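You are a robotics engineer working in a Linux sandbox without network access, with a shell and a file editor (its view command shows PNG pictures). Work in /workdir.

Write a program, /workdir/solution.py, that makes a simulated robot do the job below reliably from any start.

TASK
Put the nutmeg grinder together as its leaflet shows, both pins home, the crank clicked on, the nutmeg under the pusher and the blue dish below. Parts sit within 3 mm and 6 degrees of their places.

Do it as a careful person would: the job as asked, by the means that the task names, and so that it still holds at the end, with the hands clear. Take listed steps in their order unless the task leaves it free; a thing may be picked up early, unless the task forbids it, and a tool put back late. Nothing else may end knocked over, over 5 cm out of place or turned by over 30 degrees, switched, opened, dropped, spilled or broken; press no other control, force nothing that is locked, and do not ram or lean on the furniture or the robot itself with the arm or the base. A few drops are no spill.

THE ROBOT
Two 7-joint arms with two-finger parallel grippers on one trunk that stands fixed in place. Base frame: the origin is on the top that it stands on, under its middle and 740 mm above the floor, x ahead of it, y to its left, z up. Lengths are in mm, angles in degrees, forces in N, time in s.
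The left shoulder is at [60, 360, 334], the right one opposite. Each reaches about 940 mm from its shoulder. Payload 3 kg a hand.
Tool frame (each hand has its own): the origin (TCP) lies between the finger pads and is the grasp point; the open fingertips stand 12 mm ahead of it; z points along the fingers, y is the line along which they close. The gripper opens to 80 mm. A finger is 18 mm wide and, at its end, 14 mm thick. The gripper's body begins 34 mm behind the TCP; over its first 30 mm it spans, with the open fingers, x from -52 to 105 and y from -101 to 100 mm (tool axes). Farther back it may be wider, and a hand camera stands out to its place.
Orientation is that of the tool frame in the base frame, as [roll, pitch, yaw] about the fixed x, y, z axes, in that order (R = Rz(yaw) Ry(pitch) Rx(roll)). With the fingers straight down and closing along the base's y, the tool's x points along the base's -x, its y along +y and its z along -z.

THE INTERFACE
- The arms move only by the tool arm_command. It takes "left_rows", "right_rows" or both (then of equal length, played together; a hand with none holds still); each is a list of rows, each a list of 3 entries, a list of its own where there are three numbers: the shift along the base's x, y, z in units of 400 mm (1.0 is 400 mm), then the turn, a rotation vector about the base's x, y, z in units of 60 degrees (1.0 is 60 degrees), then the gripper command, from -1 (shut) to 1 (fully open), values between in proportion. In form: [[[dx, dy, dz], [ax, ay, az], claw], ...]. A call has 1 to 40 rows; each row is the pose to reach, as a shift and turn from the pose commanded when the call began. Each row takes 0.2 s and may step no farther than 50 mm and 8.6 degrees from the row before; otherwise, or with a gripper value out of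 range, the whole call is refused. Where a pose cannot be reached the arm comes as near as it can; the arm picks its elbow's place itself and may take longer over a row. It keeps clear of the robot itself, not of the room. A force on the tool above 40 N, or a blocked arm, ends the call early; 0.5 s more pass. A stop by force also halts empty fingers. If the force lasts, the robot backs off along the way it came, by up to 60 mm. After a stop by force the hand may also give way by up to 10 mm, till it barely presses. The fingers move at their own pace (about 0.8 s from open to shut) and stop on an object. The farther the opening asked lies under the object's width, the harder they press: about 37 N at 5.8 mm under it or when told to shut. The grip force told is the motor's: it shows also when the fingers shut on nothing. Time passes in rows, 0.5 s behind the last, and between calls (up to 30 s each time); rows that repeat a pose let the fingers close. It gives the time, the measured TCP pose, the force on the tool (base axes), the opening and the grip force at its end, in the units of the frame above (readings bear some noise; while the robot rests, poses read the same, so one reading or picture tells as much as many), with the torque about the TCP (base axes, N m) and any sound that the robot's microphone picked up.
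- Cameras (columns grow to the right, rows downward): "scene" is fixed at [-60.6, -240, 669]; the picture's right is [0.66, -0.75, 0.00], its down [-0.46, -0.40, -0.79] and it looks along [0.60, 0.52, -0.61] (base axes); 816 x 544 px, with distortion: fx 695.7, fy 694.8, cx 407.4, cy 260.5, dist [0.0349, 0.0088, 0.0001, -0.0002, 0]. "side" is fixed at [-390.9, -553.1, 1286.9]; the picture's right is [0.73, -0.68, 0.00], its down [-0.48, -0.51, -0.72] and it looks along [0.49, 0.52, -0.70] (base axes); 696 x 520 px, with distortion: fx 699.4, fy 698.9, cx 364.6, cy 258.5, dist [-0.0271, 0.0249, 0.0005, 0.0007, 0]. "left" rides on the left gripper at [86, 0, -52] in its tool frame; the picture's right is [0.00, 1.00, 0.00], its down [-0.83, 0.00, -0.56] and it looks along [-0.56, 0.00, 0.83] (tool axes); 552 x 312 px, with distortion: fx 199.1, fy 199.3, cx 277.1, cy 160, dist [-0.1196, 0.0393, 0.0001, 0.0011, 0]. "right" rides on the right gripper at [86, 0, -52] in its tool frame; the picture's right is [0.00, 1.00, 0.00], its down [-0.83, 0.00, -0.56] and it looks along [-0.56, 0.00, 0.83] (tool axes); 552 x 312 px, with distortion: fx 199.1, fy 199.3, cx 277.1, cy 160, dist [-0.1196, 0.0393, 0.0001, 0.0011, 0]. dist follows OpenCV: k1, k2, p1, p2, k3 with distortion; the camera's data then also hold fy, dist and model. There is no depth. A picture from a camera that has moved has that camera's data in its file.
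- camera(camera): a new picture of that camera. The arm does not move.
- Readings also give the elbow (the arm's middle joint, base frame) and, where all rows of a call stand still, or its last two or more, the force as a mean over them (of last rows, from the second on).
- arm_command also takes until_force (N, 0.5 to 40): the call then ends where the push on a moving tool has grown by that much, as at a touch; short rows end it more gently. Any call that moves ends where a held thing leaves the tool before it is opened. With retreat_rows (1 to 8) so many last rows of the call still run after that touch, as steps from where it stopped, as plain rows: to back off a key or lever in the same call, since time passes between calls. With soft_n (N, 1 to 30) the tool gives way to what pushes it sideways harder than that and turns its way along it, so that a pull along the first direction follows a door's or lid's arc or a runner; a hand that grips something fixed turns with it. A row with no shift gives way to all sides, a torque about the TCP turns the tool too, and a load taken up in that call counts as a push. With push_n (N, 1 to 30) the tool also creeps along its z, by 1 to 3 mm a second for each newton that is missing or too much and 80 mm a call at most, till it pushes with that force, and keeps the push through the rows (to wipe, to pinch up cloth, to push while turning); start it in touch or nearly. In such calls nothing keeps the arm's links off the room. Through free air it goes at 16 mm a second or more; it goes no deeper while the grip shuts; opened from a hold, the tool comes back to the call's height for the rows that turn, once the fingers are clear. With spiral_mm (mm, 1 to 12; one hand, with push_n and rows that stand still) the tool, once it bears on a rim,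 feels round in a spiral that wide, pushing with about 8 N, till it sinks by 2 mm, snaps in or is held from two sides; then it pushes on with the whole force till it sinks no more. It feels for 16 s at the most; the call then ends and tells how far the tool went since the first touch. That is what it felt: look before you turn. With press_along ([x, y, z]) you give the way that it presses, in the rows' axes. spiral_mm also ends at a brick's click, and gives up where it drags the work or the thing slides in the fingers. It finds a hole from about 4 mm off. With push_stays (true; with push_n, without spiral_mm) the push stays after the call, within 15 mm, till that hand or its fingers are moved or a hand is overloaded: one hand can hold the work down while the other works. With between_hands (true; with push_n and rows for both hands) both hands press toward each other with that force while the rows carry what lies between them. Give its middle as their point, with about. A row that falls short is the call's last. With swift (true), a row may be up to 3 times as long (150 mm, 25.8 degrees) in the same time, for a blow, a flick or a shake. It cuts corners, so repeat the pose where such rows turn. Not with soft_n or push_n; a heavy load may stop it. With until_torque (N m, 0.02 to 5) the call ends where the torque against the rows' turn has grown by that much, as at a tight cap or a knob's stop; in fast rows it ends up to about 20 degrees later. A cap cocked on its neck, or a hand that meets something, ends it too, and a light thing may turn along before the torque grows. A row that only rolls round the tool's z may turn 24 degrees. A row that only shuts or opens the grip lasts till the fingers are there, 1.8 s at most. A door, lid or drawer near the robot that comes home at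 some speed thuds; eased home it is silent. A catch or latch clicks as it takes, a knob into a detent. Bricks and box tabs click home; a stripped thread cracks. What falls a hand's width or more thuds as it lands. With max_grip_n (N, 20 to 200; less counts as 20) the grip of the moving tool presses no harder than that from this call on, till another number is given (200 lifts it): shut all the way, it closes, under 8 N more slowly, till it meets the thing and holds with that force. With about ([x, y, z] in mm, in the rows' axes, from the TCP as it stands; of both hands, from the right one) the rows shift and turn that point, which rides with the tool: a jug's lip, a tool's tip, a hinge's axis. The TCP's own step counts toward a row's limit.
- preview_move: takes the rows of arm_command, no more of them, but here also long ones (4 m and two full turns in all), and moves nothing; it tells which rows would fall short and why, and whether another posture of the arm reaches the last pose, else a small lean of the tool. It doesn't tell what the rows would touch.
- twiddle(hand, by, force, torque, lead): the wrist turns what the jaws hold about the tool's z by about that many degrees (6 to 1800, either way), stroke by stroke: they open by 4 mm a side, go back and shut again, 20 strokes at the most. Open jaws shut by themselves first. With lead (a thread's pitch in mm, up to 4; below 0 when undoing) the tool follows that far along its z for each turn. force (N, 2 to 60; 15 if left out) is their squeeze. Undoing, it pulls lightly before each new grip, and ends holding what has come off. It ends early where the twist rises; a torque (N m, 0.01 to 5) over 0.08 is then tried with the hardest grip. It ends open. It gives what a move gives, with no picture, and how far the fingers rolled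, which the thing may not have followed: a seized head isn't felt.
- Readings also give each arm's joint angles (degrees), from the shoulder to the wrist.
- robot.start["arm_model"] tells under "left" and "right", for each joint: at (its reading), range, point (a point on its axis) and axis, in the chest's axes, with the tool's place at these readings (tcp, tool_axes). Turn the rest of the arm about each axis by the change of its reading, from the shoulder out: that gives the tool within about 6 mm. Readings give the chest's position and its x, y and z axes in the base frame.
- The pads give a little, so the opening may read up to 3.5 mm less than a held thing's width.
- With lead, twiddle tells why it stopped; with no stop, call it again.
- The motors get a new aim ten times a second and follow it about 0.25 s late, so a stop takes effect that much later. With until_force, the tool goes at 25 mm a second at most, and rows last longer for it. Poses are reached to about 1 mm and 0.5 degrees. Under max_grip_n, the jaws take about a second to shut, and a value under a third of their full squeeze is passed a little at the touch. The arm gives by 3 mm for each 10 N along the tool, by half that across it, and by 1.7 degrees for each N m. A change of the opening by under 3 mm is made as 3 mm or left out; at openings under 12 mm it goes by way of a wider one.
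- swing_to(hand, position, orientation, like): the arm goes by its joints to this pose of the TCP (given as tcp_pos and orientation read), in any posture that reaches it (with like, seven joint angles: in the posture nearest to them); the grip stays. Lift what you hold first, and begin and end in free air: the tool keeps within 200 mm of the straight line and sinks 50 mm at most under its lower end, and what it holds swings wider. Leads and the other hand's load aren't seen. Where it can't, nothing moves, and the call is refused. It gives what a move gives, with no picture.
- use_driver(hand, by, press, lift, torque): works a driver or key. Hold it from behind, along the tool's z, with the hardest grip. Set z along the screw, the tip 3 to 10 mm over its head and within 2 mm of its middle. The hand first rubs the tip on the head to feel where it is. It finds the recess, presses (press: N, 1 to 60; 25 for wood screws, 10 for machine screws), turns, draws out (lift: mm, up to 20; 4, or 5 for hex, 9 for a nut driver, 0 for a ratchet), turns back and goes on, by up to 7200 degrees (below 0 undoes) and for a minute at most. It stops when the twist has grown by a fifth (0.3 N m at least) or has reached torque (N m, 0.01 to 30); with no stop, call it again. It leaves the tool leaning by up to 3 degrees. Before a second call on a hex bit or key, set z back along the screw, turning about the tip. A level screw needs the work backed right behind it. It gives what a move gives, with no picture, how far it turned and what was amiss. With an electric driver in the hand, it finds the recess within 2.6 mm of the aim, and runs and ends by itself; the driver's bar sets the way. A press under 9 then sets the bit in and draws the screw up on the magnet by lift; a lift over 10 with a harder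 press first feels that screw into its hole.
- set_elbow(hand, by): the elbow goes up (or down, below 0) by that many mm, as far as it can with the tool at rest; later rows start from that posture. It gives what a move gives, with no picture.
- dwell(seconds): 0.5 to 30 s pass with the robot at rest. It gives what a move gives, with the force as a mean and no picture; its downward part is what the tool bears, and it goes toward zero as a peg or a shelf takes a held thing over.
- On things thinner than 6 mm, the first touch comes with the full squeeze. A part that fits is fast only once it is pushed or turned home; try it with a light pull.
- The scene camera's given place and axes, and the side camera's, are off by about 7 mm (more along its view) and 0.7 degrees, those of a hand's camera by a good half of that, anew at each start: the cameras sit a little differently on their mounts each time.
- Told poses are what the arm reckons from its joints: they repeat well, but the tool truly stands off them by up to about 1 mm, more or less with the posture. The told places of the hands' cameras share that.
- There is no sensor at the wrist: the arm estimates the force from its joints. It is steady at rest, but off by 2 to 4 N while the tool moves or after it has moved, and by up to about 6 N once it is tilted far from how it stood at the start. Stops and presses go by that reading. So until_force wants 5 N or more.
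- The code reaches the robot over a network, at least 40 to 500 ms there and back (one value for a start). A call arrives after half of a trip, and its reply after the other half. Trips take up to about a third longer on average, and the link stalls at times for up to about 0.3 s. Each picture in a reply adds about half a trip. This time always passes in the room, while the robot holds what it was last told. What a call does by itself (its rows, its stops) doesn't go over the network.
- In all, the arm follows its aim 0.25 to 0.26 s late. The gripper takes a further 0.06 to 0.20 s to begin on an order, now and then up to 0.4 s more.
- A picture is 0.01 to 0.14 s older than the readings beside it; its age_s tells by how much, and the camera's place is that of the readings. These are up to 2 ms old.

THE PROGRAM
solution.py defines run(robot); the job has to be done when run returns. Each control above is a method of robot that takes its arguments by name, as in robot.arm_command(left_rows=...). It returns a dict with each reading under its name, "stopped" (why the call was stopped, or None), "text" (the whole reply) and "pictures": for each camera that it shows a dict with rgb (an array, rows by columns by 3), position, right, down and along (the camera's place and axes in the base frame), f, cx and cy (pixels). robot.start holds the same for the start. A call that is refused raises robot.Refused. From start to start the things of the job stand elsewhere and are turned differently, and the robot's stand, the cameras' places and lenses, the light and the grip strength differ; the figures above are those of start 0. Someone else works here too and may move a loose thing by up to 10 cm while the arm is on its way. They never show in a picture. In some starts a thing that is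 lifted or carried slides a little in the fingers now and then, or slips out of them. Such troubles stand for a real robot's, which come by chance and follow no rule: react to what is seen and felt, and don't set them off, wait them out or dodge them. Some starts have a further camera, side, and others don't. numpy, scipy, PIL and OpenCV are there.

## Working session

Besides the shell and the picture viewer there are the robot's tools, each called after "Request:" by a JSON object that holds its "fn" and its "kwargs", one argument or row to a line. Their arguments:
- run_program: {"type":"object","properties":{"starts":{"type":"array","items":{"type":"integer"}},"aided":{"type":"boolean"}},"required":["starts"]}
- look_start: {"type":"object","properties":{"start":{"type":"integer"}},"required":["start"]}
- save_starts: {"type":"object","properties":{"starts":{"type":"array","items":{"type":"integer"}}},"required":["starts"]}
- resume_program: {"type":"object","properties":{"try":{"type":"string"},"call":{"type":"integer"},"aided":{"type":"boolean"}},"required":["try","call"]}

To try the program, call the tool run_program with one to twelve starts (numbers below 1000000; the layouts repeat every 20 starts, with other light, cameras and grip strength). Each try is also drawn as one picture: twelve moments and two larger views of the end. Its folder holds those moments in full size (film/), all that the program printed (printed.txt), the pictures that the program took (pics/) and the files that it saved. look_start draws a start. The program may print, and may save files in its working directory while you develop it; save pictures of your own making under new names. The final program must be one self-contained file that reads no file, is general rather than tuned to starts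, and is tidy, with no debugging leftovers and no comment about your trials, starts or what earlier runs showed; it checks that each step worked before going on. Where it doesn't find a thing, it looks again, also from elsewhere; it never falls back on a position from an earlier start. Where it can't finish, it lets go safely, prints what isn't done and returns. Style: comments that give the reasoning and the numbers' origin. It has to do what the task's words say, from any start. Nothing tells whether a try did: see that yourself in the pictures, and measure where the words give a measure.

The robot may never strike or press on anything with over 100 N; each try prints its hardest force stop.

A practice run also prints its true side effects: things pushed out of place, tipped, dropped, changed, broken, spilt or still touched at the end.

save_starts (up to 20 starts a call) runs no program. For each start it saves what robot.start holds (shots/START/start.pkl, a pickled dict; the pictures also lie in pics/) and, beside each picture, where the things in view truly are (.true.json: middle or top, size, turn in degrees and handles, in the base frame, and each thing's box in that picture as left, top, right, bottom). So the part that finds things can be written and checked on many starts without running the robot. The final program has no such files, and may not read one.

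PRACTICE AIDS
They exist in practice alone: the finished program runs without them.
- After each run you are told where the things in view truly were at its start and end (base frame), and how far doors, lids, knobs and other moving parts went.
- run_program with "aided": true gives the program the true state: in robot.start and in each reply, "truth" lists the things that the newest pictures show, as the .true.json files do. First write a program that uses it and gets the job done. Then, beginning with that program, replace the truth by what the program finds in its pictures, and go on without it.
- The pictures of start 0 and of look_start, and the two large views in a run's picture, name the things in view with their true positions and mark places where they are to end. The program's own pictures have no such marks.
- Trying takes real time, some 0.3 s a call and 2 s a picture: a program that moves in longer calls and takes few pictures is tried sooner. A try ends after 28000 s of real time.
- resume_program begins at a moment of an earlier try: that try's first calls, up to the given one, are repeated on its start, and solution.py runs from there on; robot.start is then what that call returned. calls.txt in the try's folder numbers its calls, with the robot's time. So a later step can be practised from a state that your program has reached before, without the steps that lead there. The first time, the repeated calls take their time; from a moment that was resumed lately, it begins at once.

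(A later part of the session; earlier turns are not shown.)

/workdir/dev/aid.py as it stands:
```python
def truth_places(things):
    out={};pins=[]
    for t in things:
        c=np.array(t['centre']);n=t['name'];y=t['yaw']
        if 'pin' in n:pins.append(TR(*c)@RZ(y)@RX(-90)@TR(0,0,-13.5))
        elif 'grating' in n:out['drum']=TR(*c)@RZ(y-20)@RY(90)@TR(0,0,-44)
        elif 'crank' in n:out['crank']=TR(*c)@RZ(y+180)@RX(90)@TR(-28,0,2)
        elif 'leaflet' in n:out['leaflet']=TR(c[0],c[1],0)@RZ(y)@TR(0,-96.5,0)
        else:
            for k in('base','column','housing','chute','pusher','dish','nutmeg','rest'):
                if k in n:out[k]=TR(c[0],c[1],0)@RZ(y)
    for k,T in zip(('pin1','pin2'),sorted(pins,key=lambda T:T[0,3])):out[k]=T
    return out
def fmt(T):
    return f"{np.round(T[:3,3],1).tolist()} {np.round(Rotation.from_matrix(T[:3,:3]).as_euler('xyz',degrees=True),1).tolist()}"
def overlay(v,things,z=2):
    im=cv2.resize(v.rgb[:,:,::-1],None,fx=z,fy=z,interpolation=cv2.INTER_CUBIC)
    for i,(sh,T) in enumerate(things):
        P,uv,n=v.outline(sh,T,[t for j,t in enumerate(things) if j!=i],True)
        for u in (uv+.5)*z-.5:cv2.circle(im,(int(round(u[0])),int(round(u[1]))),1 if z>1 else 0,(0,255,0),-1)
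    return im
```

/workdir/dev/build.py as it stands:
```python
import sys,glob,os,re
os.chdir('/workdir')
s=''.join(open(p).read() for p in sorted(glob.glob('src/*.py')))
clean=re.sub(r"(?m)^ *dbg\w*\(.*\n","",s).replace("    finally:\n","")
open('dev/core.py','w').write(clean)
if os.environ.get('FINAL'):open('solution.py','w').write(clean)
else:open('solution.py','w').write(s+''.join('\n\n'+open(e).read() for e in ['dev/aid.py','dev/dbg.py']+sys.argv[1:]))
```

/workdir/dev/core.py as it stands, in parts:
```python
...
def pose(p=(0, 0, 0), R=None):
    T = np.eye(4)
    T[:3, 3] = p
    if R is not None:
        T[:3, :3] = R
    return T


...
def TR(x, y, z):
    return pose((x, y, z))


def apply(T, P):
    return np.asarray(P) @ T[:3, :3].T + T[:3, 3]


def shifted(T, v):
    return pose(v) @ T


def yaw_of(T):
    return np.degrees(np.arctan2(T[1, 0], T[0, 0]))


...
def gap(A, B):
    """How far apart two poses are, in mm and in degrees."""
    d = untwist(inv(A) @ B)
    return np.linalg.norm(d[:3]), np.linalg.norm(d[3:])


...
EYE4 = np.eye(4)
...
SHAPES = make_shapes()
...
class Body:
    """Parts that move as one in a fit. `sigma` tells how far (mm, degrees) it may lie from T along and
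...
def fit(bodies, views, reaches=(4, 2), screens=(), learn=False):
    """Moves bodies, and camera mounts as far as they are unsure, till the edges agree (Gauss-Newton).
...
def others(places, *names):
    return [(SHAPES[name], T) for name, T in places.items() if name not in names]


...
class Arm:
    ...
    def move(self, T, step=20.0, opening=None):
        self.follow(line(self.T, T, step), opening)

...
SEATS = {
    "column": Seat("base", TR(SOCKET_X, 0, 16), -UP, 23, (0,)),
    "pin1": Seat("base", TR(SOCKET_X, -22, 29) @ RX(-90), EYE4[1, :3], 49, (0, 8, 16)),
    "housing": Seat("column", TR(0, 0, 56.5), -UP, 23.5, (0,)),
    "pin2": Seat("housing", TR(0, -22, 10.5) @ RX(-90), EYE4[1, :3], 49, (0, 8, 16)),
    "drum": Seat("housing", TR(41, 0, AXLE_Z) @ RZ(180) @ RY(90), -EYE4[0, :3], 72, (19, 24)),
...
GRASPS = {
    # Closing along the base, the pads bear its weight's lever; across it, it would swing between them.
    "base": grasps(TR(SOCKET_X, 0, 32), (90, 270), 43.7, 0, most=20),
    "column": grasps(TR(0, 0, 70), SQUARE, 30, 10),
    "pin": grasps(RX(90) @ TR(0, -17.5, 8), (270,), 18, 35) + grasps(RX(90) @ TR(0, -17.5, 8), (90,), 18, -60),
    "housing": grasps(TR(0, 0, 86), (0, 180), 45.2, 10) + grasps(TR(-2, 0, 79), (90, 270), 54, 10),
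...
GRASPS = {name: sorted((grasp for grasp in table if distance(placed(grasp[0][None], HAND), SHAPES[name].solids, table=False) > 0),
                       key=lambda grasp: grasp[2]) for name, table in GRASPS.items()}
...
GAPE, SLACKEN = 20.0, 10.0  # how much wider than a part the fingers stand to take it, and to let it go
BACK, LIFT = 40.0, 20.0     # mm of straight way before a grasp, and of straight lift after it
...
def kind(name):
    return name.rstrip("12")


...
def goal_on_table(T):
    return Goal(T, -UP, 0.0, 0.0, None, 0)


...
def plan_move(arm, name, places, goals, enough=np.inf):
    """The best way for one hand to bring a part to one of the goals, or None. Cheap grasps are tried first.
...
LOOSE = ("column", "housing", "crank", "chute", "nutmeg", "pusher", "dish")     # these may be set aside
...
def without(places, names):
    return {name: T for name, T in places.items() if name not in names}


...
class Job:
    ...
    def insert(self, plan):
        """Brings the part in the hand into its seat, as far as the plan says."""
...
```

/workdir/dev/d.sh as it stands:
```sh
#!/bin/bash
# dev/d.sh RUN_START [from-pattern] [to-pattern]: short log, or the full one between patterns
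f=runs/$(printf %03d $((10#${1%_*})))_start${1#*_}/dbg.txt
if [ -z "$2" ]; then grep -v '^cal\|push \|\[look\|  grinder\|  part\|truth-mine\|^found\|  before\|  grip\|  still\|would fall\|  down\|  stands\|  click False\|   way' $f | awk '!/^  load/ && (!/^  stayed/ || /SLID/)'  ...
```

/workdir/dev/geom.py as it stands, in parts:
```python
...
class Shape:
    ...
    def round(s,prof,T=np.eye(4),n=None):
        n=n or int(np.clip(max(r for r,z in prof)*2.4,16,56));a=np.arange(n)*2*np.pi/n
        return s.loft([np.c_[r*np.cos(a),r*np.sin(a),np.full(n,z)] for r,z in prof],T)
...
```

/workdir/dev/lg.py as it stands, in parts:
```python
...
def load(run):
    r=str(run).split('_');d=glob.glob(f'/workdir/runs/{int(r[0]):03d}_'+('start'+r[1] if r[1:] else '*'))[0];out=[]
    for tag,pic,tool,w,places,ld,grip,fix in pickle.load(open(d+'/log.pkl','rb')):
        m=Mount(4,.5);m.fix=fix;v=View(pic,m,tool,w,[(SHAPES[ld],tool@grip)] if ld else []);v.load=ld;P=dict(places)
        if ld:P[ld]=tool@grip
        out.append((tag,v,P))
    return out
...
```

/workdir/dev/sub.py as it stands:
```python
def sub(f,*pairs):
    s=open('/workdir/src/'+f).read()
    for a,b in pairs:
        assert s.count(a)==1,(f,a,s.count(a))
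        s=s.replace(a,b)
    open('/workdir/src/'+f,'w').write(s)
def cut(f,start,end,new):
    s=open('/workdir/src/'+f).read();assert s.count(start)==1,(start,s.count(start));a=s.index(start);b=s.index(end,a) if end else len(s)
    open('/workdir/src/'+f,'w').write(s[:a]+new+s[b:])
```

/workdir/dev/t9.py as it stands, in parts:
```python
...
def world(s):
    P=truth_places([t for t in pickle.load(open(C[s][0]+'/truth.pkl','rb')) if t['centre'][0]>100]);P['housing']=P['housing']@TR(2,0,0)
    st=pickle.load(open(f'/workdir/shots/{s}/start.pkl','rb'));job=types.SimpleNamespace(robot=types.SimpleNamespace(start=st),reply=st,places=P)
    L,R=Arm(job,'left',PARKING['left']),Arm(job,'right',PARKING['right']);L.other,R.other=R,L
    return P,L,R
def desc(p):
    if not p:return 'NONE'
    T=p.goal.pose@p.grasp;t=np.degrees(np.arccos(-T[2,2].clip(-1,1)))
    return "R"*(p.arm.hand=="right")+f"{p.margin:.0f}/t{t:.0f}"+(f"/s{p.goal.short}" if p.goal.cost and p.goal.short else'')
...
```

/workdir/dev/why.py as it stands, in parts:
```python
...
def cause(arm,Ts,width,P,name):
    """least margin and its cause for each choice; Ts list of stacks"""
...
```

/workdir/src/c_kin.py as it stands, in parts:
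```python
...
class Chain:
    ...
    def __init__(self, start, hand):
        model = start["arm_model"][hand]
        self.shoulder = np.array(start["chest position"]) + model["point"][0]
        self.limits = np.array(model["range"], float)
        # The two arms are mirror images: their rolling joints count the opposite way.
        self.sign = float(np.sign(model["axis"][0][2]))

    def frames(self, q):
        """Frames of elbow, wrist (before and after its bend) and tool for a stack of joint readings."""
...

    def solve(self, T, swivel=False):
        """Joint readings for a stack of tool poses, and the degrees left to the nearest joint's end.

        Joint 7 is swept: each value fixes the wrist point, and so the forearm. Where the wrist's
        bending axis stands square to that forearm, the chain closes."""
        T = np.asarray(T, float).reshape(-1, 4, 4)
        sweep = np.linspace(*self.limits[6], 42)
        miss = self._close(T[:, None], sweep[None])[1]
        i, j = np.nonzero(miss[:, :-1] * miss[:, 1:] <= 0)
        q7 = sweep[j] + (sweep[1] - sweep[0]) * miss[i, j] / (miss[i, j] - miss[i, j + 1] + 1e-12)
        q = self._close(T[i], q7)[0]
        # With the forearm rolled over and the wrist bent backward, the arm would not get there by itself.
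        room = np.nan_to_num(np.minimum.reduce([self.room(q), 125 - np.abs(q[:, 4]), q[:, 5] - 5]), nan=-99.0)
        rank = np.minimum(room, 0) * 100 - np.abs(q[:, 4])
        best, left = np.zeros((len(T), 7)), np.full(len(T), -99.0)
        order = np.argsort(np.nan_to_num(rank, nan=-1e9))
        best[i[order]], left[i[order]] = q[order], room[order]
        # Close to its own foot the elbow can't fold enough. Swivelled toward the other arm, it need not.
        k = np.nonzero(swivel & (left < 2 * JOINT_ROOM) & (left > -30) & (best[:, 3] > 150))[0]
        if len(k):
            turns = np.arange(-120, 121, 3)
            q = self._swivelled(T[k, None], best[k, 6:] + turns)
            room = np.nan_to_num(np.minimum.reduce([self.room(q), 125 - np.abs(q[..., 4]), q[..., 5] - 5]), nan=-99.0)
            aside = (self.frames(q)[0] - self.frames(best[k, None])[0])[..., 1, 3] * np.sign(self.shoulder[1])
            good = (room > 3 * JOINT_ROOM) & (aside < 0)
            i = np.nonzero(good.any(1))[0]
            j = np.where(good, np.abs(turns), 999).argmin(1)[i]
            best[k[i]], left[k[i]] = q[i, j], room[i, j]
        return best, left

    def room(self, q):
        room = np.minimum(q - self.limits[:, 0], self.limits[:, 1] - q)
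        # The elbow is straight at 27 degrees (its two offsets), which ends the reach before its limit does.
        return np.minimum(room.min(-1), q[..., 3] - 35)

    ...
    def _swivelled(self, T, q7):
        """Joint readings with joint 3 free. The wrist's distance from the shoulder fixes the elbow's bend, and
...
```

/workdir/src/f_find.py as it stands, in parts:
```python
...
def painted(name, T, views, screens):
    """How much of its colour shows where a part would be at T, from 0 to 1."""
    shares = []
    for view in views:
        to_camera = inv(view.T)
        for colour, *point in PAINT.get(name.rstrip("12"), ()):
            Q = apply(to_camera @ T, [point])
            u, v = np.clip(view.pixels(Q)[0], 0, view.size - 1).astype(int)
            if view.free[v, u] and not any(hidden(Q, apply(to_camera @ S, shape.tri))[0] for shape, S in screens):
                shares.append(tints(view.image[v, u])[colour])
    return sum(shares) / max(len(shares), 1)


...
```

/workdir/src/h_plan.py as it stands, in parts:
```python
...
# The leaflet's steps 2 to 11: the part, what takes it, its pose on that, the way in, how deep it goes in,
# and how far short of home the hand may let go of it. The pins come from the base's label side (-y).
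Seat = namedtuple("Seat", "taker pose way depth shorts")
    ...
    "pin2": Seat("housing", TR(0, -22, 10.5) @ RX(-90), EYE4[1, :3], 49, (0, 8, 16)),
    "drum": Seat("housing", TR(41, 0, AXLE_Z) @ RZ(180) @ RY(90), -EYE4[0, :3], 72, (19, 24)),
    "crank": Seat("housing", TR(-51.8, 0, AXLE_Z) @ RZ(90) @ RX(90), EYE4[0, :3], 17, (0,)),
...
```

Request:
{"fn": "run_program", "kwargs": {
  "starts": [4,9,10,11,12,14],
  "aided": true
}}

```text
start 4: the program ran to its end; ended at 849 s after 575 calls; force stops 0; side effects: none; picture: runs/045_start4/film.png
truly, at the start (base frame, mm): iron grinder base middle [396.0, 313.0, 20.0], turned -4.0 degrees; square column middle [265.0, 282.0, 40.0], turned 33.0 degrees; lock pin middle [427.0, 154.0, 19.0], turned 1.0 degrees; grinder housing middle [192.0, 266.0, 47.0], turned -170.0 degrees; lock pin middle [477.0, 155.0, 19.0], turned 1.0 degrees; grating drum middle [552.0, 170.0, 39.0], turned -159.0 degrees; feed chute middle [526.0, 295.0, 21.0], turned 55.0 degrees; round nutmeg middle [238.0, 149.0, 11.0], turned 119.0 degrees; wooden pusher middle [598.0, 317.0, 30.0], turned -32.0 degrees; blue catch dish middle [682.0, 348.0, 12.0], turned 124.0 degrees; red grinder crank middle [294.0, 184.0, 14.0], turned -87.0 degrees; drum rest middle [492.0, 169.0, 11.0], turned 1.0 degrees; grinder leaflet middle [445.0, 554.0, 133.0], turned 0.0 degrees
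truly, at the end (base frame, mm): iron grinder base middle [396.0, 313.0, 20.0], turned -4.0 degrees; square column middle [363.0, 315.0, 56.0], turned -4.0 degrees; lock pin middle [362.0, 306.0, 29.0], turned -5.0 degrees; grinder housing middle [361.0, 315.0, 119.0], turned -4.0 degrees; lock pin middle [363.0, 306.0, 83.0], turned -5.0 degrees; grating drum middle [361.0, 315.0, 124.0], turned 86.0 degrees; feed chute middle [363.0, 315.0, 175.0], turned -4.0 degrees; round nutmeg middle [363.0, 319.0, 157.0], turned 118.0 degrees; wooden pusher middle [363.0, 314.0, 197.0], turned -94.0 degrees; blue catch dish middle [429.0, 310.0, 23.0], turned 150.0 degrees; red grinder crank middle [310.0, 318.0, 97.0], turned 19.0 degrees

start 9: the program ran to its end; ended at 1015 s after 582 calls; force stops 0; side effects: none; picture: runs/045_start9/film.png
truly, at the start (base frame, mm): iron grinder base middle [433.0, 300.0, 20.0], turned -170.0 degrees; square column middle [279.0, 239.0, 40.0], turned 159.0 degrees; lock pin middle [389.0, 113.0, 19.0], turned -3.0 degrees; grinder housing middle [191.0, 270.0, 47.0], turned -152.0 degrees; lock pin middle [439.0, 110.0, 19.0], turned -3.0 degrees; grating drum middle [514.0, 119.0, 39.0], turned -163.0 degrees; feed chute middle [642.0, 295.0, 21.0], turned 62.0 degrees; round nutmeg middle [666.0, 127.0, 11.0], turned 178.0 degrees; wooden pusher middle [566.0, 296.0, 30.0], turned -175.0 degrees; blue catch dish middle [672.0, 387.0, 12.0], turned -100.0 degrees; red grinder crank middle [241.0, 89.0, 14.0], turned -86.0 degrees; grinder leaflet middle [399.0, 512.0, 133.0], turned 5.0 degrees; drum rest middle [455.0, 123.0, 11.0], turned -3.0 degrees
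truly, at the end (base frame, mm): iron grinder base middle [431.0, 301.0, 20.0], turned 5.0 degrees; square column middle [397.0, 298.0, 56.0], turned -175.0 degrees; lock pin middle [397.0, 289.0, 29.0], turned 4.0 degrees; grinder housing middle [395.0, 298.0, 119.0], turned 4.0 degrees; lock pin middle [397.0, 289.0, 83.0], turned 3.0 degrees; grating drum middle [395.0, 298.0, 124.0], turned 94.0 degrees; feed chute middle [397.0, 298.0, 175.0], turned 4.0 degrees; round nutmeg middle [397.0, 294.0, 157.0], turned 153.0 degrees; wooden pusher middle [398.0, 299.0, 197.0], turned -176.0 degrees; blue catch dish middle [463.0, 304.0, 23.0], turned -96.0 degrees; red grinder crank middle [343.0, 295.0, 97.0], turned -33.0 degrees

start 10: the program ran to its end; ended at 1219 s after 699 calls; force stops 0; side effects: none; picture: runs/045_start10/film.png
truly, at the start (base frame, mm): iron grinder base middle [446.0, 387.0, 20.0], turned -10.0 degrees; square column middle [312.0, 348.0, 40.0], turned -148.0 degrees; lock pin middle [412.0, 190.0, 19.0], turned 5.0 degrees; grinder housing middle [166.0, 239.0, 47.0], turned 161.0 degrees; lock pin middle [462.0, 195.0, 19.0], turned 5.0 degrees; grating drum middle [535.0, 216.0, 39.0], turned -155.0 degrees; feed chute middle [661.0, 178.0, 21.0], turned 41.0 degrees; round nutmeg middle [613.0, 416.0, 11.0], turned 113.0 degrees; wooden pusher middle [600.0, 321.0, 30.0], turned 149.0 degrees; blue catch dish middle [699.0, 388.0, 12.0], turned -42.0 degrees; red grinder crank middle [294.0, 205.0, 14.0], turned -73.0 degrees; grinder leaflet middle [438.0, 566.0, 133.0], turned 0.0 degrees; drum rest middle [476.0, 210.0, 11.0], turned 5.0 degrees
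truly, at the end (base frame, mm): iron grinder base middle [446.0, 387.0, 20.0], turned -10.0 degrees; square column middle [412.0, 393.0, 56.0], turned 170.0 degrees; lock pin middle [410.0, 384.0, 29.0], turned -11.0 degrees; grinder housing middle [410.0, 394.0, 119.0], turned -11.0 degrees; lock pin middle [411.0, 384.0, 83.0], turned -11.0 degrees; grating drum middle [435.0, 389.0, 124.0], turned -5.0 degrees; feed chute middle [661.0, 178.0, 21.0], turned 41.0 degrees; round nutmeg middle [613.0, 416.0, 11.0], turned 113.0 degrees; wooden pusher middle [600.0, 321.0, 30.0], turned 149.0 degrees; blue catch dish middle [699.0, 388.0, 12.0], turned -42.0 degrees; red grinder crank middle [294.0, 205.0, 14.0], turned -73.0 degrees; grinder leaflet middle [438.0, 566.0, 133.0], turned 0.0 degrees; drum rest middle [476.0, 210.0, 11.0], turned 5.0 degrees
drum: the drum is not seen on the grinder
drum: not found: drum
drum: not found: drum
drum: not found: drum
drum: not found: drum
drum: not found: drum
drum: not found: drum
drum: not found: drum
Not finished: drum failed 8 times

start 11: the program ran to its end; ended at 897 s after 568 calls; force stops 0; side effects: none; picture: runs/045_start11/film.png
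truly, at the start (base frame, mm): iron grinder base middle [369.0, 245.0, 20.0], turned -25.0 degrees; square column middle [190.0, 165.0, 40.0], turned 31.0 degrees; lock pin middle [418.0, 67.0, 19.0], turned 0.0 degrees; grinder housing middle [216.0, 292.0, 47.0], turned 39.0 degrees; lock pin middle [468.0, 67.0, 19.0], turned 0.0 degrees; grating drum middle [543.0, 82.0, 39.0], turned -160.0 degrees; feed chute middle [583.0, 311.0, 21.0], turned 24.0 degrees; round nutmeg middle [668.0, 122.0, 11.0], turned -106.0 degrees; wooden pusher middle [583.0, 235.0, 30.0], turned 119.0 degrees; blue catch dish middle [656.0, 56.0, 12.0], turned -177.0 degrees; red grinder crank middle [260.0, 83.0, 14.0], turned -82.0 degrees; grinder leaflet middle [460.0, 464.0, 133.0], turned 2.0 degrees; drum rest middle [483.0, 82.0, 11.0], turned 0.0 degrees
truly, at the end (base frame, mm): iron grinder base middle [369.0, 245.0, 20.0], turned -25.0 degrees; square column middle [338.0, 259.0, 56.0], turned 155.0 degrees; lock pin middle [334.0, 251.0, 83.0], turned -24.0 degrees; grinder housing middle [336.0, 260.0, 119.0], turned -24.0 degrees; lock pin middle [334.0, 251.0, 29.0], turned -25.0 degrees; grating drum middle [336.0, 260.0, 124.0], turned 66.0 degrees; feed chute middle [338.0, 258.0, 175.0], turned -114.0 degrees; round nutmeg middle [336.0, 255.0, 157.0], turned -132.0 degrees; wooden pusher middle [339.0, 259.0, 197.0], turned 66.0 degrees; blue catch dish middle [399.0, 230.0, 23.0], turned 158.0 degrees; red grinder crank middle [289.0, 281.0, 97.0], turned 31.0 degrees

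start 12: the program ran to its end; ended at 738 s after 552 calls; force stops 0; side effects: none; picture: runs/045_start12/film.png
truly, at the start (base frame, mm): iron grinder base middle [445.0, 381.0, 20.0], turned -1.0 degrees; square column middle [573.0, 344.0, 40.0], turned 108.0 degrees; lock pin middle [418.0, 217.0, 19.0], turned 0.0 degrees; grinder housing middle [217.0, 466.0, 47.0], turned 111.0 degrees; lock pin middle [468.0, 217.0, 19.0], turned 0.0 degrees; grating drum middle [543.0, 232.0, 39.0], turned -160.0 degrees; feed chute middle [591.0, 408.0, 21.0], turned 160.0 degrees; round nutmeg middle [579.0, 146.0, 11.0], turned 105.0 degrees; wooden pusher middle [680.0, 349.0, 30.0], turned 17.0 degrees; blue catch dish middle [673.0, 196.0, 12.0], turned 54.0 degrees; red grinder crank middle [267.0, 264.0, 14.0], turned -125.0 degrees; grinder leaflet middle [410.0, 627.0, 133.0], turned -1.0 degrees; drum rest middle [483.0, 232.0, 11.0], turned 0.0 degrees
truly, at the end (base frame, mm): iron grinder base middle [445.0, 381.0, 20.0], turned -1.0 degrees; square column middle [411.0, 381.0, 56.0], turned -2.0 degrees; lock pin middle [411.0, 372.0, 29.0], turned -1.0 degrees; grinder housing middle [410.0, 381.0, 119.0], turned -2.0 degrees; lock pin middle [412.0, 372.0, 83.0], turned 0.0 degrees; grating drum middle [409.0, 381.0, 124.0], turned 88.0 degrees; feed chute middle [412.0, 381.0, 175.0], turned 88.0 degrees; round nutmeg middle [413.0, 385.0, 157.0], turned 106.0 degrees; wooden pusher middle [413.0, 380.0, 197.0], turned -2.0 degrees; blue catch dish middle [479.0, 379.0, 23.0], turned 83.0 degrees; red grinder crank middle [358.0, 383.0, 96.0], turned -9.0 degrees

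start 14: the program ran to its end; ended at 860 s after 601 calls; force stops 0; side effects: none; picture: runs/045_start14/film.png
truly, at the start (base frame, mm): iron grinder base middle [474.0, 355.0, 20.0], turned -151.0 degrees; square column middle [274.0, 372.0, 40.0], turned 135.0 degrees; lock pin middle [392.0, 155.0, 19.0], turned 5.0 degrees; grinder housing middle [253.0, 284.0, 47.0], turned 18.0 degrees; lock pin middle [442.0, 159.0, 19.0], turned 5.0 degrees; grating drum middle [515.0, 179.0, 39.0], turned -155.0 degrees; feed chute middle [662.0, 282.0, 21.0], turned 63.0 degrees; round nutmeg middle [306.0, 436.0, 11.0], turned -65.0 degrees; wooden pusher middle [645.0, 421.0, 30.0], turned 22.0 degrees; blue catch dish middle [665.0, 135.0, 12.0], turned -90.0 degrees; red grinder crank middle [214.0, 155.0, 14.0], turned -65.0 degrees; grinder leaflet middle [457.0, 581.0, 133.0], turned -1.0 degrees; drum rest middle [456.0, 175.0, 11.0], turned 5.0 degrees
truly, at the end (base frame, mm): iron grinder base middle [474.0, 375.0, 20.0], turned 0.0 degrees; square column middle [440.0, 375.0, 56.0], turned -1.0 degrees; lock pin middle [441.0, 366.0, 29.0], turned 0.0 degrees; grinder housing middle [439.0, 375.0, 119.0], turned -1.0 degrees; lock pin middle [441.0, 366.0, 83.0], turned 0.0 degrees; grating drum middle [439.0, 375.0, 124.0], turned 89.0 degrees; feed chute middle [441.0, 375.0, 175.0], turned -1.0 degrees; round nutmeg middle [442.0, 379.0, 157.0], turned -64.0 degrees; wooden pusher middle [441.0, 374.0, 197.0], turned -1.0 degrees; blue catch dish middle [508.0, 374.0, 24.0], turned 149.0 degrees; red grinder crank middle [387.0, 376.0, 97.0], turned 30.0 degrees
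```

```bash
cd /workdir; for s in 4 9 10 11 12 14; do echo -n "== $s: "; dev/d.sh 45_$s | grep -v '^done' | sed 's/^take //; s/ | peck 0 [A-Za-z]* -\?[01]\.[0-9]//; s/ | seen [a-z0-9]* \([0-9.]*\) \[[^]]*\] [0-9.]*/ s\1/g; s/ |  # [0-9]* heard: snap//; s/ | corner None \[[^]]*\]/ C/g; s/ from [0-9.]*//; s/ | peck [0-9]* [A-Za-z]*/ p/g; s/ left/ L/g; s/ right/ R/g' | tr '\n' ';' | cut -c1-900; echo; done; dev/d.sh 45_10 "^take drum" "^TROUBLE" | grep -v "truth-mine base\|truth-mine hous\|part column\|mine column" | tail -32
```

```text
== 4: ;column L 8.0 0 s0.62;pin1 L 5.5 0 s0.61 | pushed L 0.7 8.4 s0.59;housing R 8.0 0 s0.55;pin2 L 5.6 8 s0.57 | pushed L 2.7 6.9 s0.0 s0.46;drum L 8.0 19 s0.71 | pushed L 6.8 3.1 s0.53;crank R 4.4 0 | click 10.4 s0.67 s0.45;chute L 7.9 0 p 12.6 C p 2.0 s0.68;nutmeg R 8.0 48 s0.0 s0.46;pusher L 5.0 10 s0.52;dish L 0.4 0 s0.52;cpu 36;

== 9: ;base L 4.7 0;column L 8.0 0 s0.66;pin1 L 3.3 0 s0.61 | pushed L 0.2 6.1 s0.6;housing L 5.1 0 s0.65;pin2 L 5.6 8 s0.61 | pushed L 3.4 6.3 s0.32 s0.46;drum L 8.0 19 s0.74 | pushed L 7.1 4.3 s0.48;crank R 7.9 0 | click 9.0 s0.47 s0.48;chute L 7.9 0 p 12.4 C p 1.5 s0.73;nutmeg L 7.9 48 s0.0 s0.46;pusher L 8.0 10 s0.67;dish L 2.4 0 s0.51;cpu 36;

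== 10: ;housing L 7.9 0;column L 7.8 0 s0.51;pin1 L 5.6 0 s0.58 | pushed L 1.2 7.3 s0.59;housing L 8.0 0 s0.55;pin2 L 5.6 8 s0.53 | pushed L 4.8 6.0 s0.26 s0.46;drum L 5.6 24 s0.38 s0.33 s0.31 s0.29;TROUBLE drum the drum is not seen on the grinder 312;refound drum False was [475.7, 379.8, 125.1] [117.8, 89.1, -73.1];refound drum False was [475.7, 379.8, 125.1] [117.8, 89.1, -73.1];refound drum False was [475.7, 379.8, 125.1] [117.8, 89.1, -73.1];TROUBLE drum not found: drum 372;refound drum False was [475.7, 379.8, 125.1] [117.8, 89.1, -73.1];refound drum False was [475.7, 379.8, 125.1] [117.8, 89.1, -73.1];refound drum False was [475.7, 379.8, 125.1] [117.8, 89.1, -73.1];TROUBLE drum not found: drum 421;refound drum False was [475.7, 379.8, 125.1] [117.8, 89.1, -73.1];refound drum False was [475.7, 379.8, 125.1] [117.8, 89.1, -73.1];refound drum False was [475.7, 379.8, 125.1] [117.8, 89.1, -7

== 11: ;column L 8.0 0 s0.65;pin1 L 3.4 0 s0.63 | pushed L 1.0 6.5 s0.57;housing L 3.7 0 s0.6;pin2 L 5.6 8 s0.56 | pushed L 3.8 6.2 s0.28 s0.46;drum L 8.0 19 s0.68 | pushed L 6.2 2.9 s0.63;crank R 8.0 0 | click 10.4 s0.47 s0.51;chute L 8.0 0 p 12.6 C p 1.5 s0.73;nutmeg R 8.0 48 s0.0 s0.46;pusher R 8.0 10 s0.51;dish L 2.4 0 s0.46;cpu 35;

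== 12: ;column L 8.0 0 s0.65;pin1 L 1.1 0 s0.68 | pushed L 0.1 8.1 s0.62;housing L 2.8 0 s0.52;pin2 L 2.5 0 p -2.0 s0.59 | pushed L 3.3 7.0 s0.55;drum L 8.0 19 s0.67 | pushed L 7.5 2.7 s0.6;crank R 8.0 0 | click 7.3 s0.0 s0.51 s0.38;chute L 8.0 0 s0.69;nutmeg L 8.0 48 s0.0 s0.46;pusher L 8.0 10 s0.61;dish L 1.3 0 s0.46;cpu 35;

== 14: ;base L 8.0 0;column L 8.0 0 s0.46;pin1 L 4.6 0 s0.59 | pushed L 0.5 7.4 s0.59;housing L 8.0 0 s0.65;pin2 L 5.6 8 s0.67 | pushed L 4.0 7.3 s0.38;drum L 8.0 19 s0.71 | pushed L 7.3 2.4 s0.55;crank R 7.9 0 | click 10.7 s0.0 s0.54 s0.48;chute L 8.0 0 p 12.4 C p 1.7 s0.71;nutmeg L 1.1 48 s0.0 s0.46;pusher L 8.0 10 s0.62;dish L 0.6 0 s0.57;cpu 63;

  [look 56 call 294 t 425]
  stayed 0.98 131 
  load drum [ 0.2  0.5 -0.1  0.   0.4  0.3] 0.54 150 44.4
     truth-mine [-0.4  0.  -0.8] truth in tool [-26.7  -0.1   6.6]
  grinder [-0.2 -0.3  0.   0.   0.   0. ] 0.52 235
  part housing [0. 0. 0. 0. 0. 0.] 0.0 0 0.0
  peck 0 False 0.8 [ 0.4 -0. ] [ 1.   0.  -1.6]
  [look 57 call 303 t 440]
  grinder [ 0.1  0.   0.   0.  -0.   0.1] 0.5 776
  part housing [-0.4  0.1  0.1  0.5 -0.1 -0.1] 0.53 229 0.0
  part drum [ 0.3  0.  -0.1  0.  -0.3  0.2] 0.38 143 0.67
     truth-mine drum [ 2.7  0.5 -0.7]
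  seen drum 0.38 [24.3  0.1  0.4] 440.1
  [look 58 call 308 t 450]
  grinder [ 0.   0.1 -0.   0.   0.  -0.1] 0.46 1775
  part housing [0.4 0.2 0.2 0.6 0.5 0.3] 0.5 567 0.0
  part drum [ 0.2  0.   0.5  0.1 -0.3  0.3] 0.33 288 0.61
     truth-mine drum [ 2.   0.3 -1.1]
  seen drum 0.33 [24.6  0.3  0.4] 450.0
  [look 59 call 310 t 453]
  grinder [ 0.1 -0.   0.   0.   0.   0. ] 0.45 2800
  part housing [ 0.  -0.4  0.   0.2 -0.1 -0.3] 0.48 893 0.0
  part drum [0.5 0.1 0.4 0.1 0.  0.1] 0.31 433 0.57
     truth-mine drum [ 2.2  0.5 -1.1]
  seen drum 0.31 [24.5  0.6  0.5] 452.7
  [look 60 call 312 t 457]
  grinder [ 0.1 -0.  -0.   0.   0.   0.1] 0.45 3721
  part housing [-0.4 -0.2  0.1  0.  -0.3 -0.4] 0.49 1190 0.0
  part drum [ 0.8 -0.5  0.4  0.  -0.2  0.6] 0.29 531 0.56
     truth-mine drum [ 2.5  0.9 -0.8]
  seen drum 0.29 [24.   0.8  0.6] 456.8
TROUBLE drum the drum is not seen on the grinder 312
```

```bash
cd /workdir/dev; cat > t32.py <<'EOF'
from lg import *
L=load('45_10');P=L[57][2];name='drum';P=dict(L[58][2])
seat=P['housing']@SEATS[name].pose;way=P['housing'][:3,:3]@SEATS[name].way
for vs in ([57],[58],[57,58,59,60]):
  for dd in (20,24,28,32):
    T=shifted(seat,-way*dd);axes=inv(T)@pose(apply(T,SHAPES[name].tri.mean((0,1))),P['base'][:3,:3])
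    b=Body([(name,EYE4)],T,(2.5,1.2,.4,1.5,1.5,1.5),axes);fit([b],[L[i][1] for i in vs],(6,2),others(P,name));print(vs,dd,b.move.round(1),round(b.score,2))
EOF
python3 t32.py; python3 lg.py 45_10 57,58,59 1.0
```

```text
[57] 20 [ 0.7  0.2 -0.  -0.  -0.7  0.6] 0.38
[57] 24 [ 0.   0.2 -0.   0.  -0.3 -1. ] 0.36
[57] 28 [-0.  -0.   0.   0.  -0.1  0.2] 0.3
[57] 32 [ 0.2  0.1 -0.   0.  -1.  -0.5] 0.31
[58] 20 [-1.4  0.   0.   0.   0.8  0.2] 0.34
[58] 24 [-0.3  0.1  0.  -0.   0.4  0.2] 0.27
[58] 28 [-1.1  0.   0.   0.   2.   0.4] 0.29
[58] 32 [-0.6  0.   0.  -0.   0.2  0.3] 0.23
[57, 58, 59, 60] 20 [-0.6 -0.1 -0.  -0.  -0.5 -0.8] 0.33
[57, 58, 59, 60] 24 [-0.3  0.3 -0.  -0.  -0.3 -0.7] 0.33
[57, 58, 59, 60] 28 [-1.9 -0.   0.  -0.   0.7  0.3] 0.3
[57, 58, 59, 60] 32 [-1.4 -0.   0.  -0.   0.4  0.5] 0.27
```

View /workdir/pics/a.png

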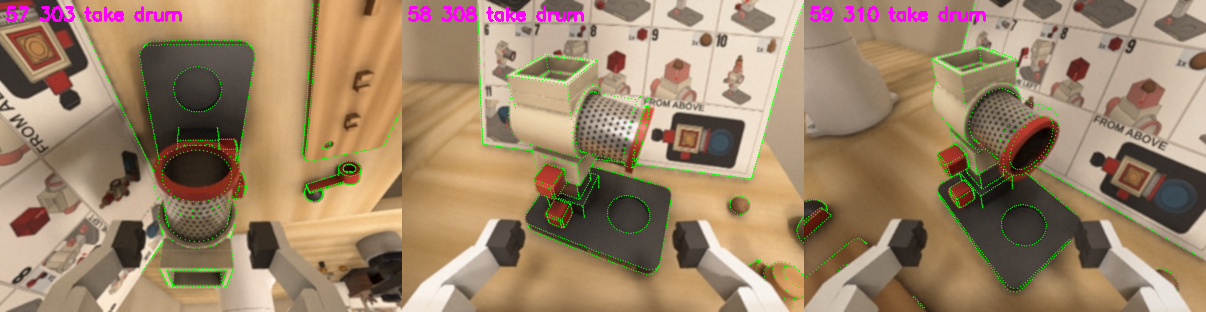

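```bash
cd /workdir; cat > /tmp/ed4.py <<'EOF'
import sys;sys.path.insert(0,'/workdir/dev')
from sub import *
sub('h_plan.py',('''72, (19, 24)),''','''72, (19,)),'''),
('''# and how far short of home the hand may let go of it. The pins come from the base's label side (-y).''',
'''# and how far short of home the hand may let go of it (a drum that sticks out farther tips in the housing's
# mouth). The pins come from the base's label side (-y).'''))
sub('f_find.py',('''    """How much of its colour shows where a part would be at T, from 0 to 1."""''','''    """How much of its colour shows where a part would be at T, from 0 to 1. A third of the points may lie behind
    the part's other faces."""'''),
('''    return sum(shares) / max(len(shares), 1)''','''    return min(1.5 * sum(shares) / max(len(shares), 1), 1.0)'''))
EOF
python3 /tmp/ed4.py; python3 dev/build.py; cd dev; export OMP_NUM_THREADS=1 OPENBLAS_NUM_THREADS=1; (python3 t9.py 8 13 > /tmp/a.txt &  python3 t9.py 18 10 > /tmp/b.txt; wait); cat /tmp/a.txt /tmp/b.txt; python3 why.py 13:housing 18:housing 8:crank; python3 -c "
from t9 import *
for s in (8,13,18):
    P,L,R=world(s);print(s,{n:(*T[:2,3].round().astype(int).tolist(),round(yaw_of(T))) for n,T in P.items()})"
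```

```text
8 56s base [445. 473.] -7 [column: housing 7/t55 [551. 350.] 2s] [crank: None NONE None 1s] colu 8/t60 pin1 6/t50 hous 8/t10 pin2 6/t55/s8 drum 8/t35 cran NONE chut 8/t5 nutm 4/t10 push 7/t5 dish 1/t30
13 65s base [368. 352.] -175 -> [388. 352.] 2 6/t20 [housing: None NONE None 0s] colu 8/t50 pin1 6/t50 hous NONE pin2 6/t55/s8 drum 8/t35 cran R6/t60 chut 8/t15 nutm R8/t0 push 5/t10 dish 1/t30
18 41s base [346. 347.] 81 -> [346. 347.] 15 R8/t5 [housing: None NONE None 0s] colu 8/t45 pin1 6/t50 hous NONE pin2 6/t55/s8 drum 8/t35 cran R6/t60 chut 8/t25 nutm 2/t15 push 8/t20 dish 1/t30
10 1s base [446. 387.] -10 [housing: housing 8/t55 [644. 270.] 2s] colu 8/t30 pin1 6/t50 hous 8/t10 pin2 6/t55/s8 drum 4/t15 cran R7/t43 chut 8/t5 nutm 8/t0 push 8/t0 dish 1/t30
13:housing base [368. 352.] -175 leaflet [444. 480.]
  left housing [221. 412.] pick: [(74, 35, '-1 q4'), (41, 35, '-1 q4'), (49, 40, '-2 H-leaflet')]
      put: [(63, 50, '40 H-base'), (71, 55, '40 H-base'), (79, 60, '40 H-base')]
      both: [(41, 35, '-1 q4', '15 q4'), (49, 40, '-2 H-leaflet', '16 q4'), (57, 45, '-5 H-leaflet', '18 q4')]
  right housing [221. 412.] pick: [(85, 65, '-18 H-ped'), (105, 65, '-18 H-ped'), (77, 60, '-19 H-ped')]
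      put: [(37, 35, '37 qx'), (29, 30, '35 qx'), (42, 15, '35 qx')]
      both: [(69, 55, '-20 H-ped', '-15 L-other'), (97, 55, '-20 H-ped', '-15 L-other'), (61, 50, '-21 H-ped', '-0 L-other')]
18:housing base [346. 347.] 81 leaflet [438. 484.]
  left housing [161. 520.] pick: [(47, 40, '-7 q4'), (76, 40, '-7 q4'), (68, 35, '-9 q4')]
      put: [(91, 65, '39 q4'), (83, 60, '36 q4'), (75, 55, '33 q4')]
      both: [(47, 40, '-7 q4', '5 q4'), (39, 35, '-9 q4', '3 q4'), (31, 30, '-12 q4', '2 q4')]
  right housing [161. 520.] pick: [(51, 40, '-87 L-other'), (80, 40, '-87 L-other'), (59, 45, '-94 H-ped')]
      put: [(8, 5, '40 H-base'), (10, 5, '40 H-base'), (12, 0, '40 H-base')]
      both: [(51, 40, '-87 L-other', '17 qx'), (80, 40, '-87 L-other', '17 qx'), (59, 45, '-94 H-ped', '11 qx')]
8:crank base [445. 473.] -7 leaflet [421. 577.]
  left crank [248. 309.] pick: [(53, 36, '-3 q4'), (49, 30, '-7 q4'), (44, 24, '-9 q4')]
      put: [(14, 180, '10 H-housing'), (6, 174, '8 q4'), (22, 174, '6 H-housing')]
      both: [(49, 30, '-7 q4', '-5 H-housing'), (44, 24, '-9 q4', '-3 H-housing'), (45, 24, '-9 q4', '-3 H-housing')]
      pushes 0
  right crank [248. 309.] pick: [(44, 24, '-8 L-other'), (45, 24, '-13 H-ped'), (37, 18, '-22 L-other')]
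      put: [(14, 180, '10 H-housing'), (15, 180, '10 H-housing'), (7, 174, '8 L-other')]
      both: [(45, 24, '-13 H-ped', '-17 qx'), (44, 24, '-8 L-other', '-17 qx'), (36, 18, '-22 L-other', '-11 H-housing')]
      pushes 166
8 {'base': (445, 473, -7), 'column': (187, 469, -9), 'housing': (281, 470, 119), 'drum': (600, 259, -179), 'chute': (578, 431, -79), 'nutmeg': (339, 247, 112), 'pusher': (600, 515, -53), 'dish': (705, 342, -61), 'crank': (248, 309, 123), 'leaflet': (421, 577, -3), 'rest': (496, 257, 1), 'pin1': (431, 229, 1), 'pin2': (481, 230, 1)}
13 {'base': (368, 352, -175), 'column': (213, 293, -115), 'housing': (221, 412, -70), 'drum': (623, 192, -179), 'chute': (515, 426, -99), 'nutmeg': (295, 242, -39), 'pusher': (575, 328, 77), 'dish': (629, 414, 113), 'crank': (225, 145, 84), 'leaflet': (444, 480, 2), 'rest': (519, 191, 0), 'pin1': (455, 162, 0), 'pin2': (505, 162, 0)}
18 {'base': (346, 347, 81), 'column': (215, 260, 153), 'housing': (161, 520, -39), 'drum': (576, 156, 178), 'chute': (517, 374, 159), 'nutmeg': (540, 319, -42), 'pusher': (458, 330, -71), 'dish': (619, 404, 125), 'crank': (306, 121, 96), 'leaflet': (438, 484, 0), 'rest': (472, 160, -2), 'pin1': (407, 135, -2), 'pin2': (457, 133, -2)}
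```

```bash
cd /workdir; python3 -c "
import glob,cv2,numpy as np
im=[cv2.resize(cv2.imread(glob.glob(f'shots/{s}/pics/*side.png')[0]),(520,390)) for s in (8,13,18)]
cv2.imwrite('pics/a.png',np.hstack(im))"
```

```text
(no output)
```

View /workdir/pics/a.png

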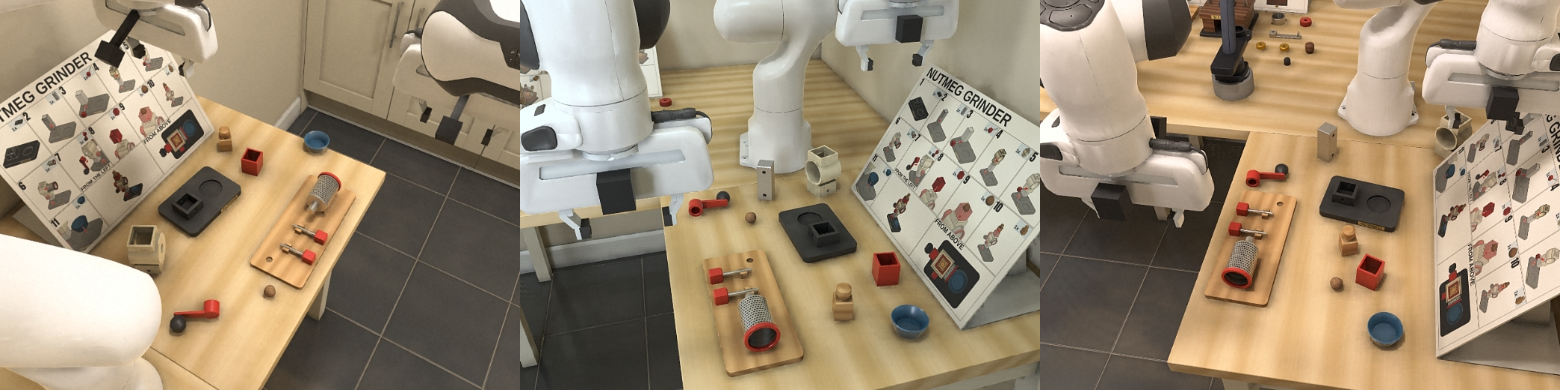

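```bash
cd /workdir; cat > /tmp/ed5.py <<'EOF'
import sys;sys.path.insert(0,'/workdir/dev')
from sub import *
cut('c_kin.py','''        # Close to its own foot the elbow''','''    def room(''','''        if self.swivel:
            best = np.nan_to_num(self._swivelled(T, best[:, 6] + self.swivel))
            left = np.where(left > -99, self.room(best), -99.0)
        return best, left

''')
sub('c_kin.py',
('''def solve(self, T, swivel=False):''','''def solve(self, T):'''),
('''        # With the forearm rolled over and the wrist bent backward, the arm would not get there by itself.
        room = np.nan_to_num(np.minimum.reduce([self.room(q), 125 - np.abs(q[:, 4]), q[:, 5] - 5]), nan=-99.0)
''','''        room = np.nan_to_num(self.room(q), nan=-99.0)
'''),
('''        # The elbow is straight at 27 degrees (its two offsets), which ends the reach before its limit does.
        return np.minimum(room.min(-1), q[..., 3] - 35)''','''        # The elbow is straight at 27 degrees (its two offsets), which ends the reach before its limit does. With
        # the forearm rolled over and the wrist bent backward, the arm would not get there by itself.
        return np.minimum.reduce([room.min(-1), q[..., 3] - 35, 125 - np.abs(q[..., 4]), q[..., 5] - 5])'''),
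('''        self.sign = float(np.sign(model["axis"][0][2]))
''','''        self.sign = float(np.sign(model["axis"][0][2]))
        self.swivel = 0.0
'''))
EOF
python3 /tmp/ed5.py; python3 dev/build.py; cd dev; cat > t33.py <<'EOF'
from why import *
for s,name in ((18,'housing'),(13,'housing'),(8,'crank')):
    P,L,R=world(s)
    for sw in (0,-80,-60,-40,40,60,80):
        L.chain.swivel=sw
        Q=without(P,[n for n in LOOSE if n!=name]+['base']);p=plan_move(L,name,Q,[goal_on_table(P[name])])
        if p:
            q,r=L.chain.solve(p.lying@p.grasp);print(s,sw,desc(p),q.round(),L.chain.frames(q[0])[0][:3,3].round(),gap(L.chain.frames(q[0])[3],p.lying@p.grasp)[0].round(2))
        else:print(s,sw,None)
EOF
python3 t33.py
```

```text
18 0 None
18 -80 None
18 -60 None
18 -40 None
18 40 None
18 60 None
18 80 None
13 0 None
13 -80 None
13 -60 None
13 -40 None
13 40 None
13 60 None
13 80 None
8 0 None
8 -80 None
8 -60 None
8 -40 None
8 40 None
8 60 None
8 80 None
```

```bash
cd /workdir/dev; cat > t33.py <<'EOF'
from why import *
for s,name in ((18,'housing'),(13,'housing'),(8,'crank')):
    P,L,R=world(s);Q=without(P,[n for n in LOOSE if n!=name]+['base'])
    tab=GRASPS[kind(name)];G=np.array([g[0] for g in tab]);w=max(g[1] for g in tab);T=P[name]@G;ok=T[:,2,2]<-.2;T=T[ok]
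    for sw in (0,-110,-80,-50,50,80,110):
        L.chain.swivel=sw
        c=cause(L,[T,T@TR(0,0,-BACK),TR(0,0,LIFT)@T],min(w+GAPE,80),Q,name);o=sorted(range(len(T)),key=lambda j:-c[j][0])[:3]
        q,r=L.chain.solve(T[o[0]]);print(s,sw,[(round(np.degrees(np.arccos(-T[j][2,2].clip(-1,1)))),f'{c[j][0]:.0f} {c[j][1]}') for j in o],q[0].round(),L.chain.frames(q[0])[0][:3,3].round(),gap(L.chain.frames(q[0])[3],T[o[0]])[0].round(2))
EOF
python3 t33.py
```

```text
18 0 [(40, '-7 q4'), (40, '-7 q4'), (35, '-9 q4')] [-79.  -9.   0. 178.  51.  46.  14.] [ 65. 391. 659.] 0.05
18 -110 [(15, '-28 q4'), (30, '-30 H-leaflet'), (5, '-30 qx')] [ -89.  -12.   58.  178.  139.    8. -118.] [130. 333. 652.] 0.0
18 -80 [(10, '-7 qx'), (5, '-7 qx'), (0, '-7 qx')] [  0.   0.   0. 171.   0.   0. -84.] [142. 360. 650.] 291.75
18 -50 [(25, '-7 qx'), (30, '-7 qx'), (35, '-7 qx')] [  0.   0.   0. 171.   0.   0. -24.] [142. 360. 650.] 287.12
18 50 [(10, '-7 qx'), (5, '-10 q4'), (0, '-13 q4')] [  0.   0.   0. 178.   0.   0.  46.] [142. 360. 650.] 237.59
18 80 [(10, '-7 qx'), (5, '-7 qx'), (0, '-7 qx')] [  0.   0.   0. 170.   0.   0.  76.] [142. 360. 650.] 300.92
18 110 [(30, '-7 qx'), (35, '-7 qx'), (40, '-7 qx')] [  0.   0.   0. 170.   0.   0. -48.] [142. 360. 650.] 298.94
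13 0 [(35, '-1 q4'), (35, '-1 q4'), (40, '-2 H-leaflet')] [ -19.   -5.    0.  173.    1.   47. -180.] [110. 377. 656.] 0.01
13 -110 [(50, '-12 H-ped'), (45, '-13 H-ped'), (40, '-13 H-ped')] [   0.    0.    0.  166.    0.    0. -118.] [142. 360. 650.] 236.54
13 -80 [(15, '-7 qx'), (20, '-7 qx'), (25, '-7 qx')] [  0.   0.   0. 171.   0.   0. -79.] [142. 360. 650.] 194.68
13 -50 [(10, '-11 H-ped'), (40, '-14 H-ped'), (40, '-14 H-ped')] [  0.   0.   0. 182.   0.   0. -49.] [142. 360. 650.] 96.56
13 50 [(10, '-10 q4'), (10, '-11 H-ped'), (50, '-12 H-ped')] [   0.    0.    0.  182.    0.    0. -129.] [142. 360. 650.] 95.26
13 80 [(15, '-7 qx'), (20, '-7 qx'), (25, '-7 qx')] [  0.   0.   0. 171.   0.   0.  81.] [142. 360. 650.] 192.71
13 110 [(40, '-14 H-ped'), (40, '-15 q7'), (35, '-16 H-ped')] [  0.   0.   0. 172.   0.   0. -56.] [142. 360. 650.] 184.66
8 0 [(36, '-3 q4'), (30, '-7 q4'), (24, '-9 q4')] [ -2.  12.   0. 173.  35.  31.  -5.] [206. 366. 626.] 0.12
8 -110 [(18, '-40 qx'), (24, '-41 qx'), (0, '-46 qx')] [ -30.   29.   26.  155.  163.  -15. -135.] [268. 439. 573.] 0.0
8 -80 [(12, '-33 qx'), (6, '-35 H-ped'), (0, '-43 qx')] [ -23.   24.   26.  160.  156.   -9. -121.] [256. 404. 591.] 0.0
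8 -50 [(24, '-7 qx'), (30, '-7 qx'), (36, '-7 qx')] [  0.   0.   0. 165.   0.   0. -65.] [142. 360. 650.] 273.04
8 50 [(0, '-19 H-ped'), (0, '-29 qx'), (24, '-35 q2')] [-130.   57.   54.  183. -128.   59.   87.] [-74. 627. 465.] 0.0
8 80 [(24, '-7 qx'), (24, '-7 qx'), (30, '-7 qx')] [-150.  101.   49.  176. -110.  110. -115.] [-167.  565.  219.] 0.0
8 110 [(24, '-7 qx'), (24, '-7 qx'), (30, '-7 qx')] [  0.   0.   0. 168.   0.   0. -85.] [142. 360. 650.] 242.72
```

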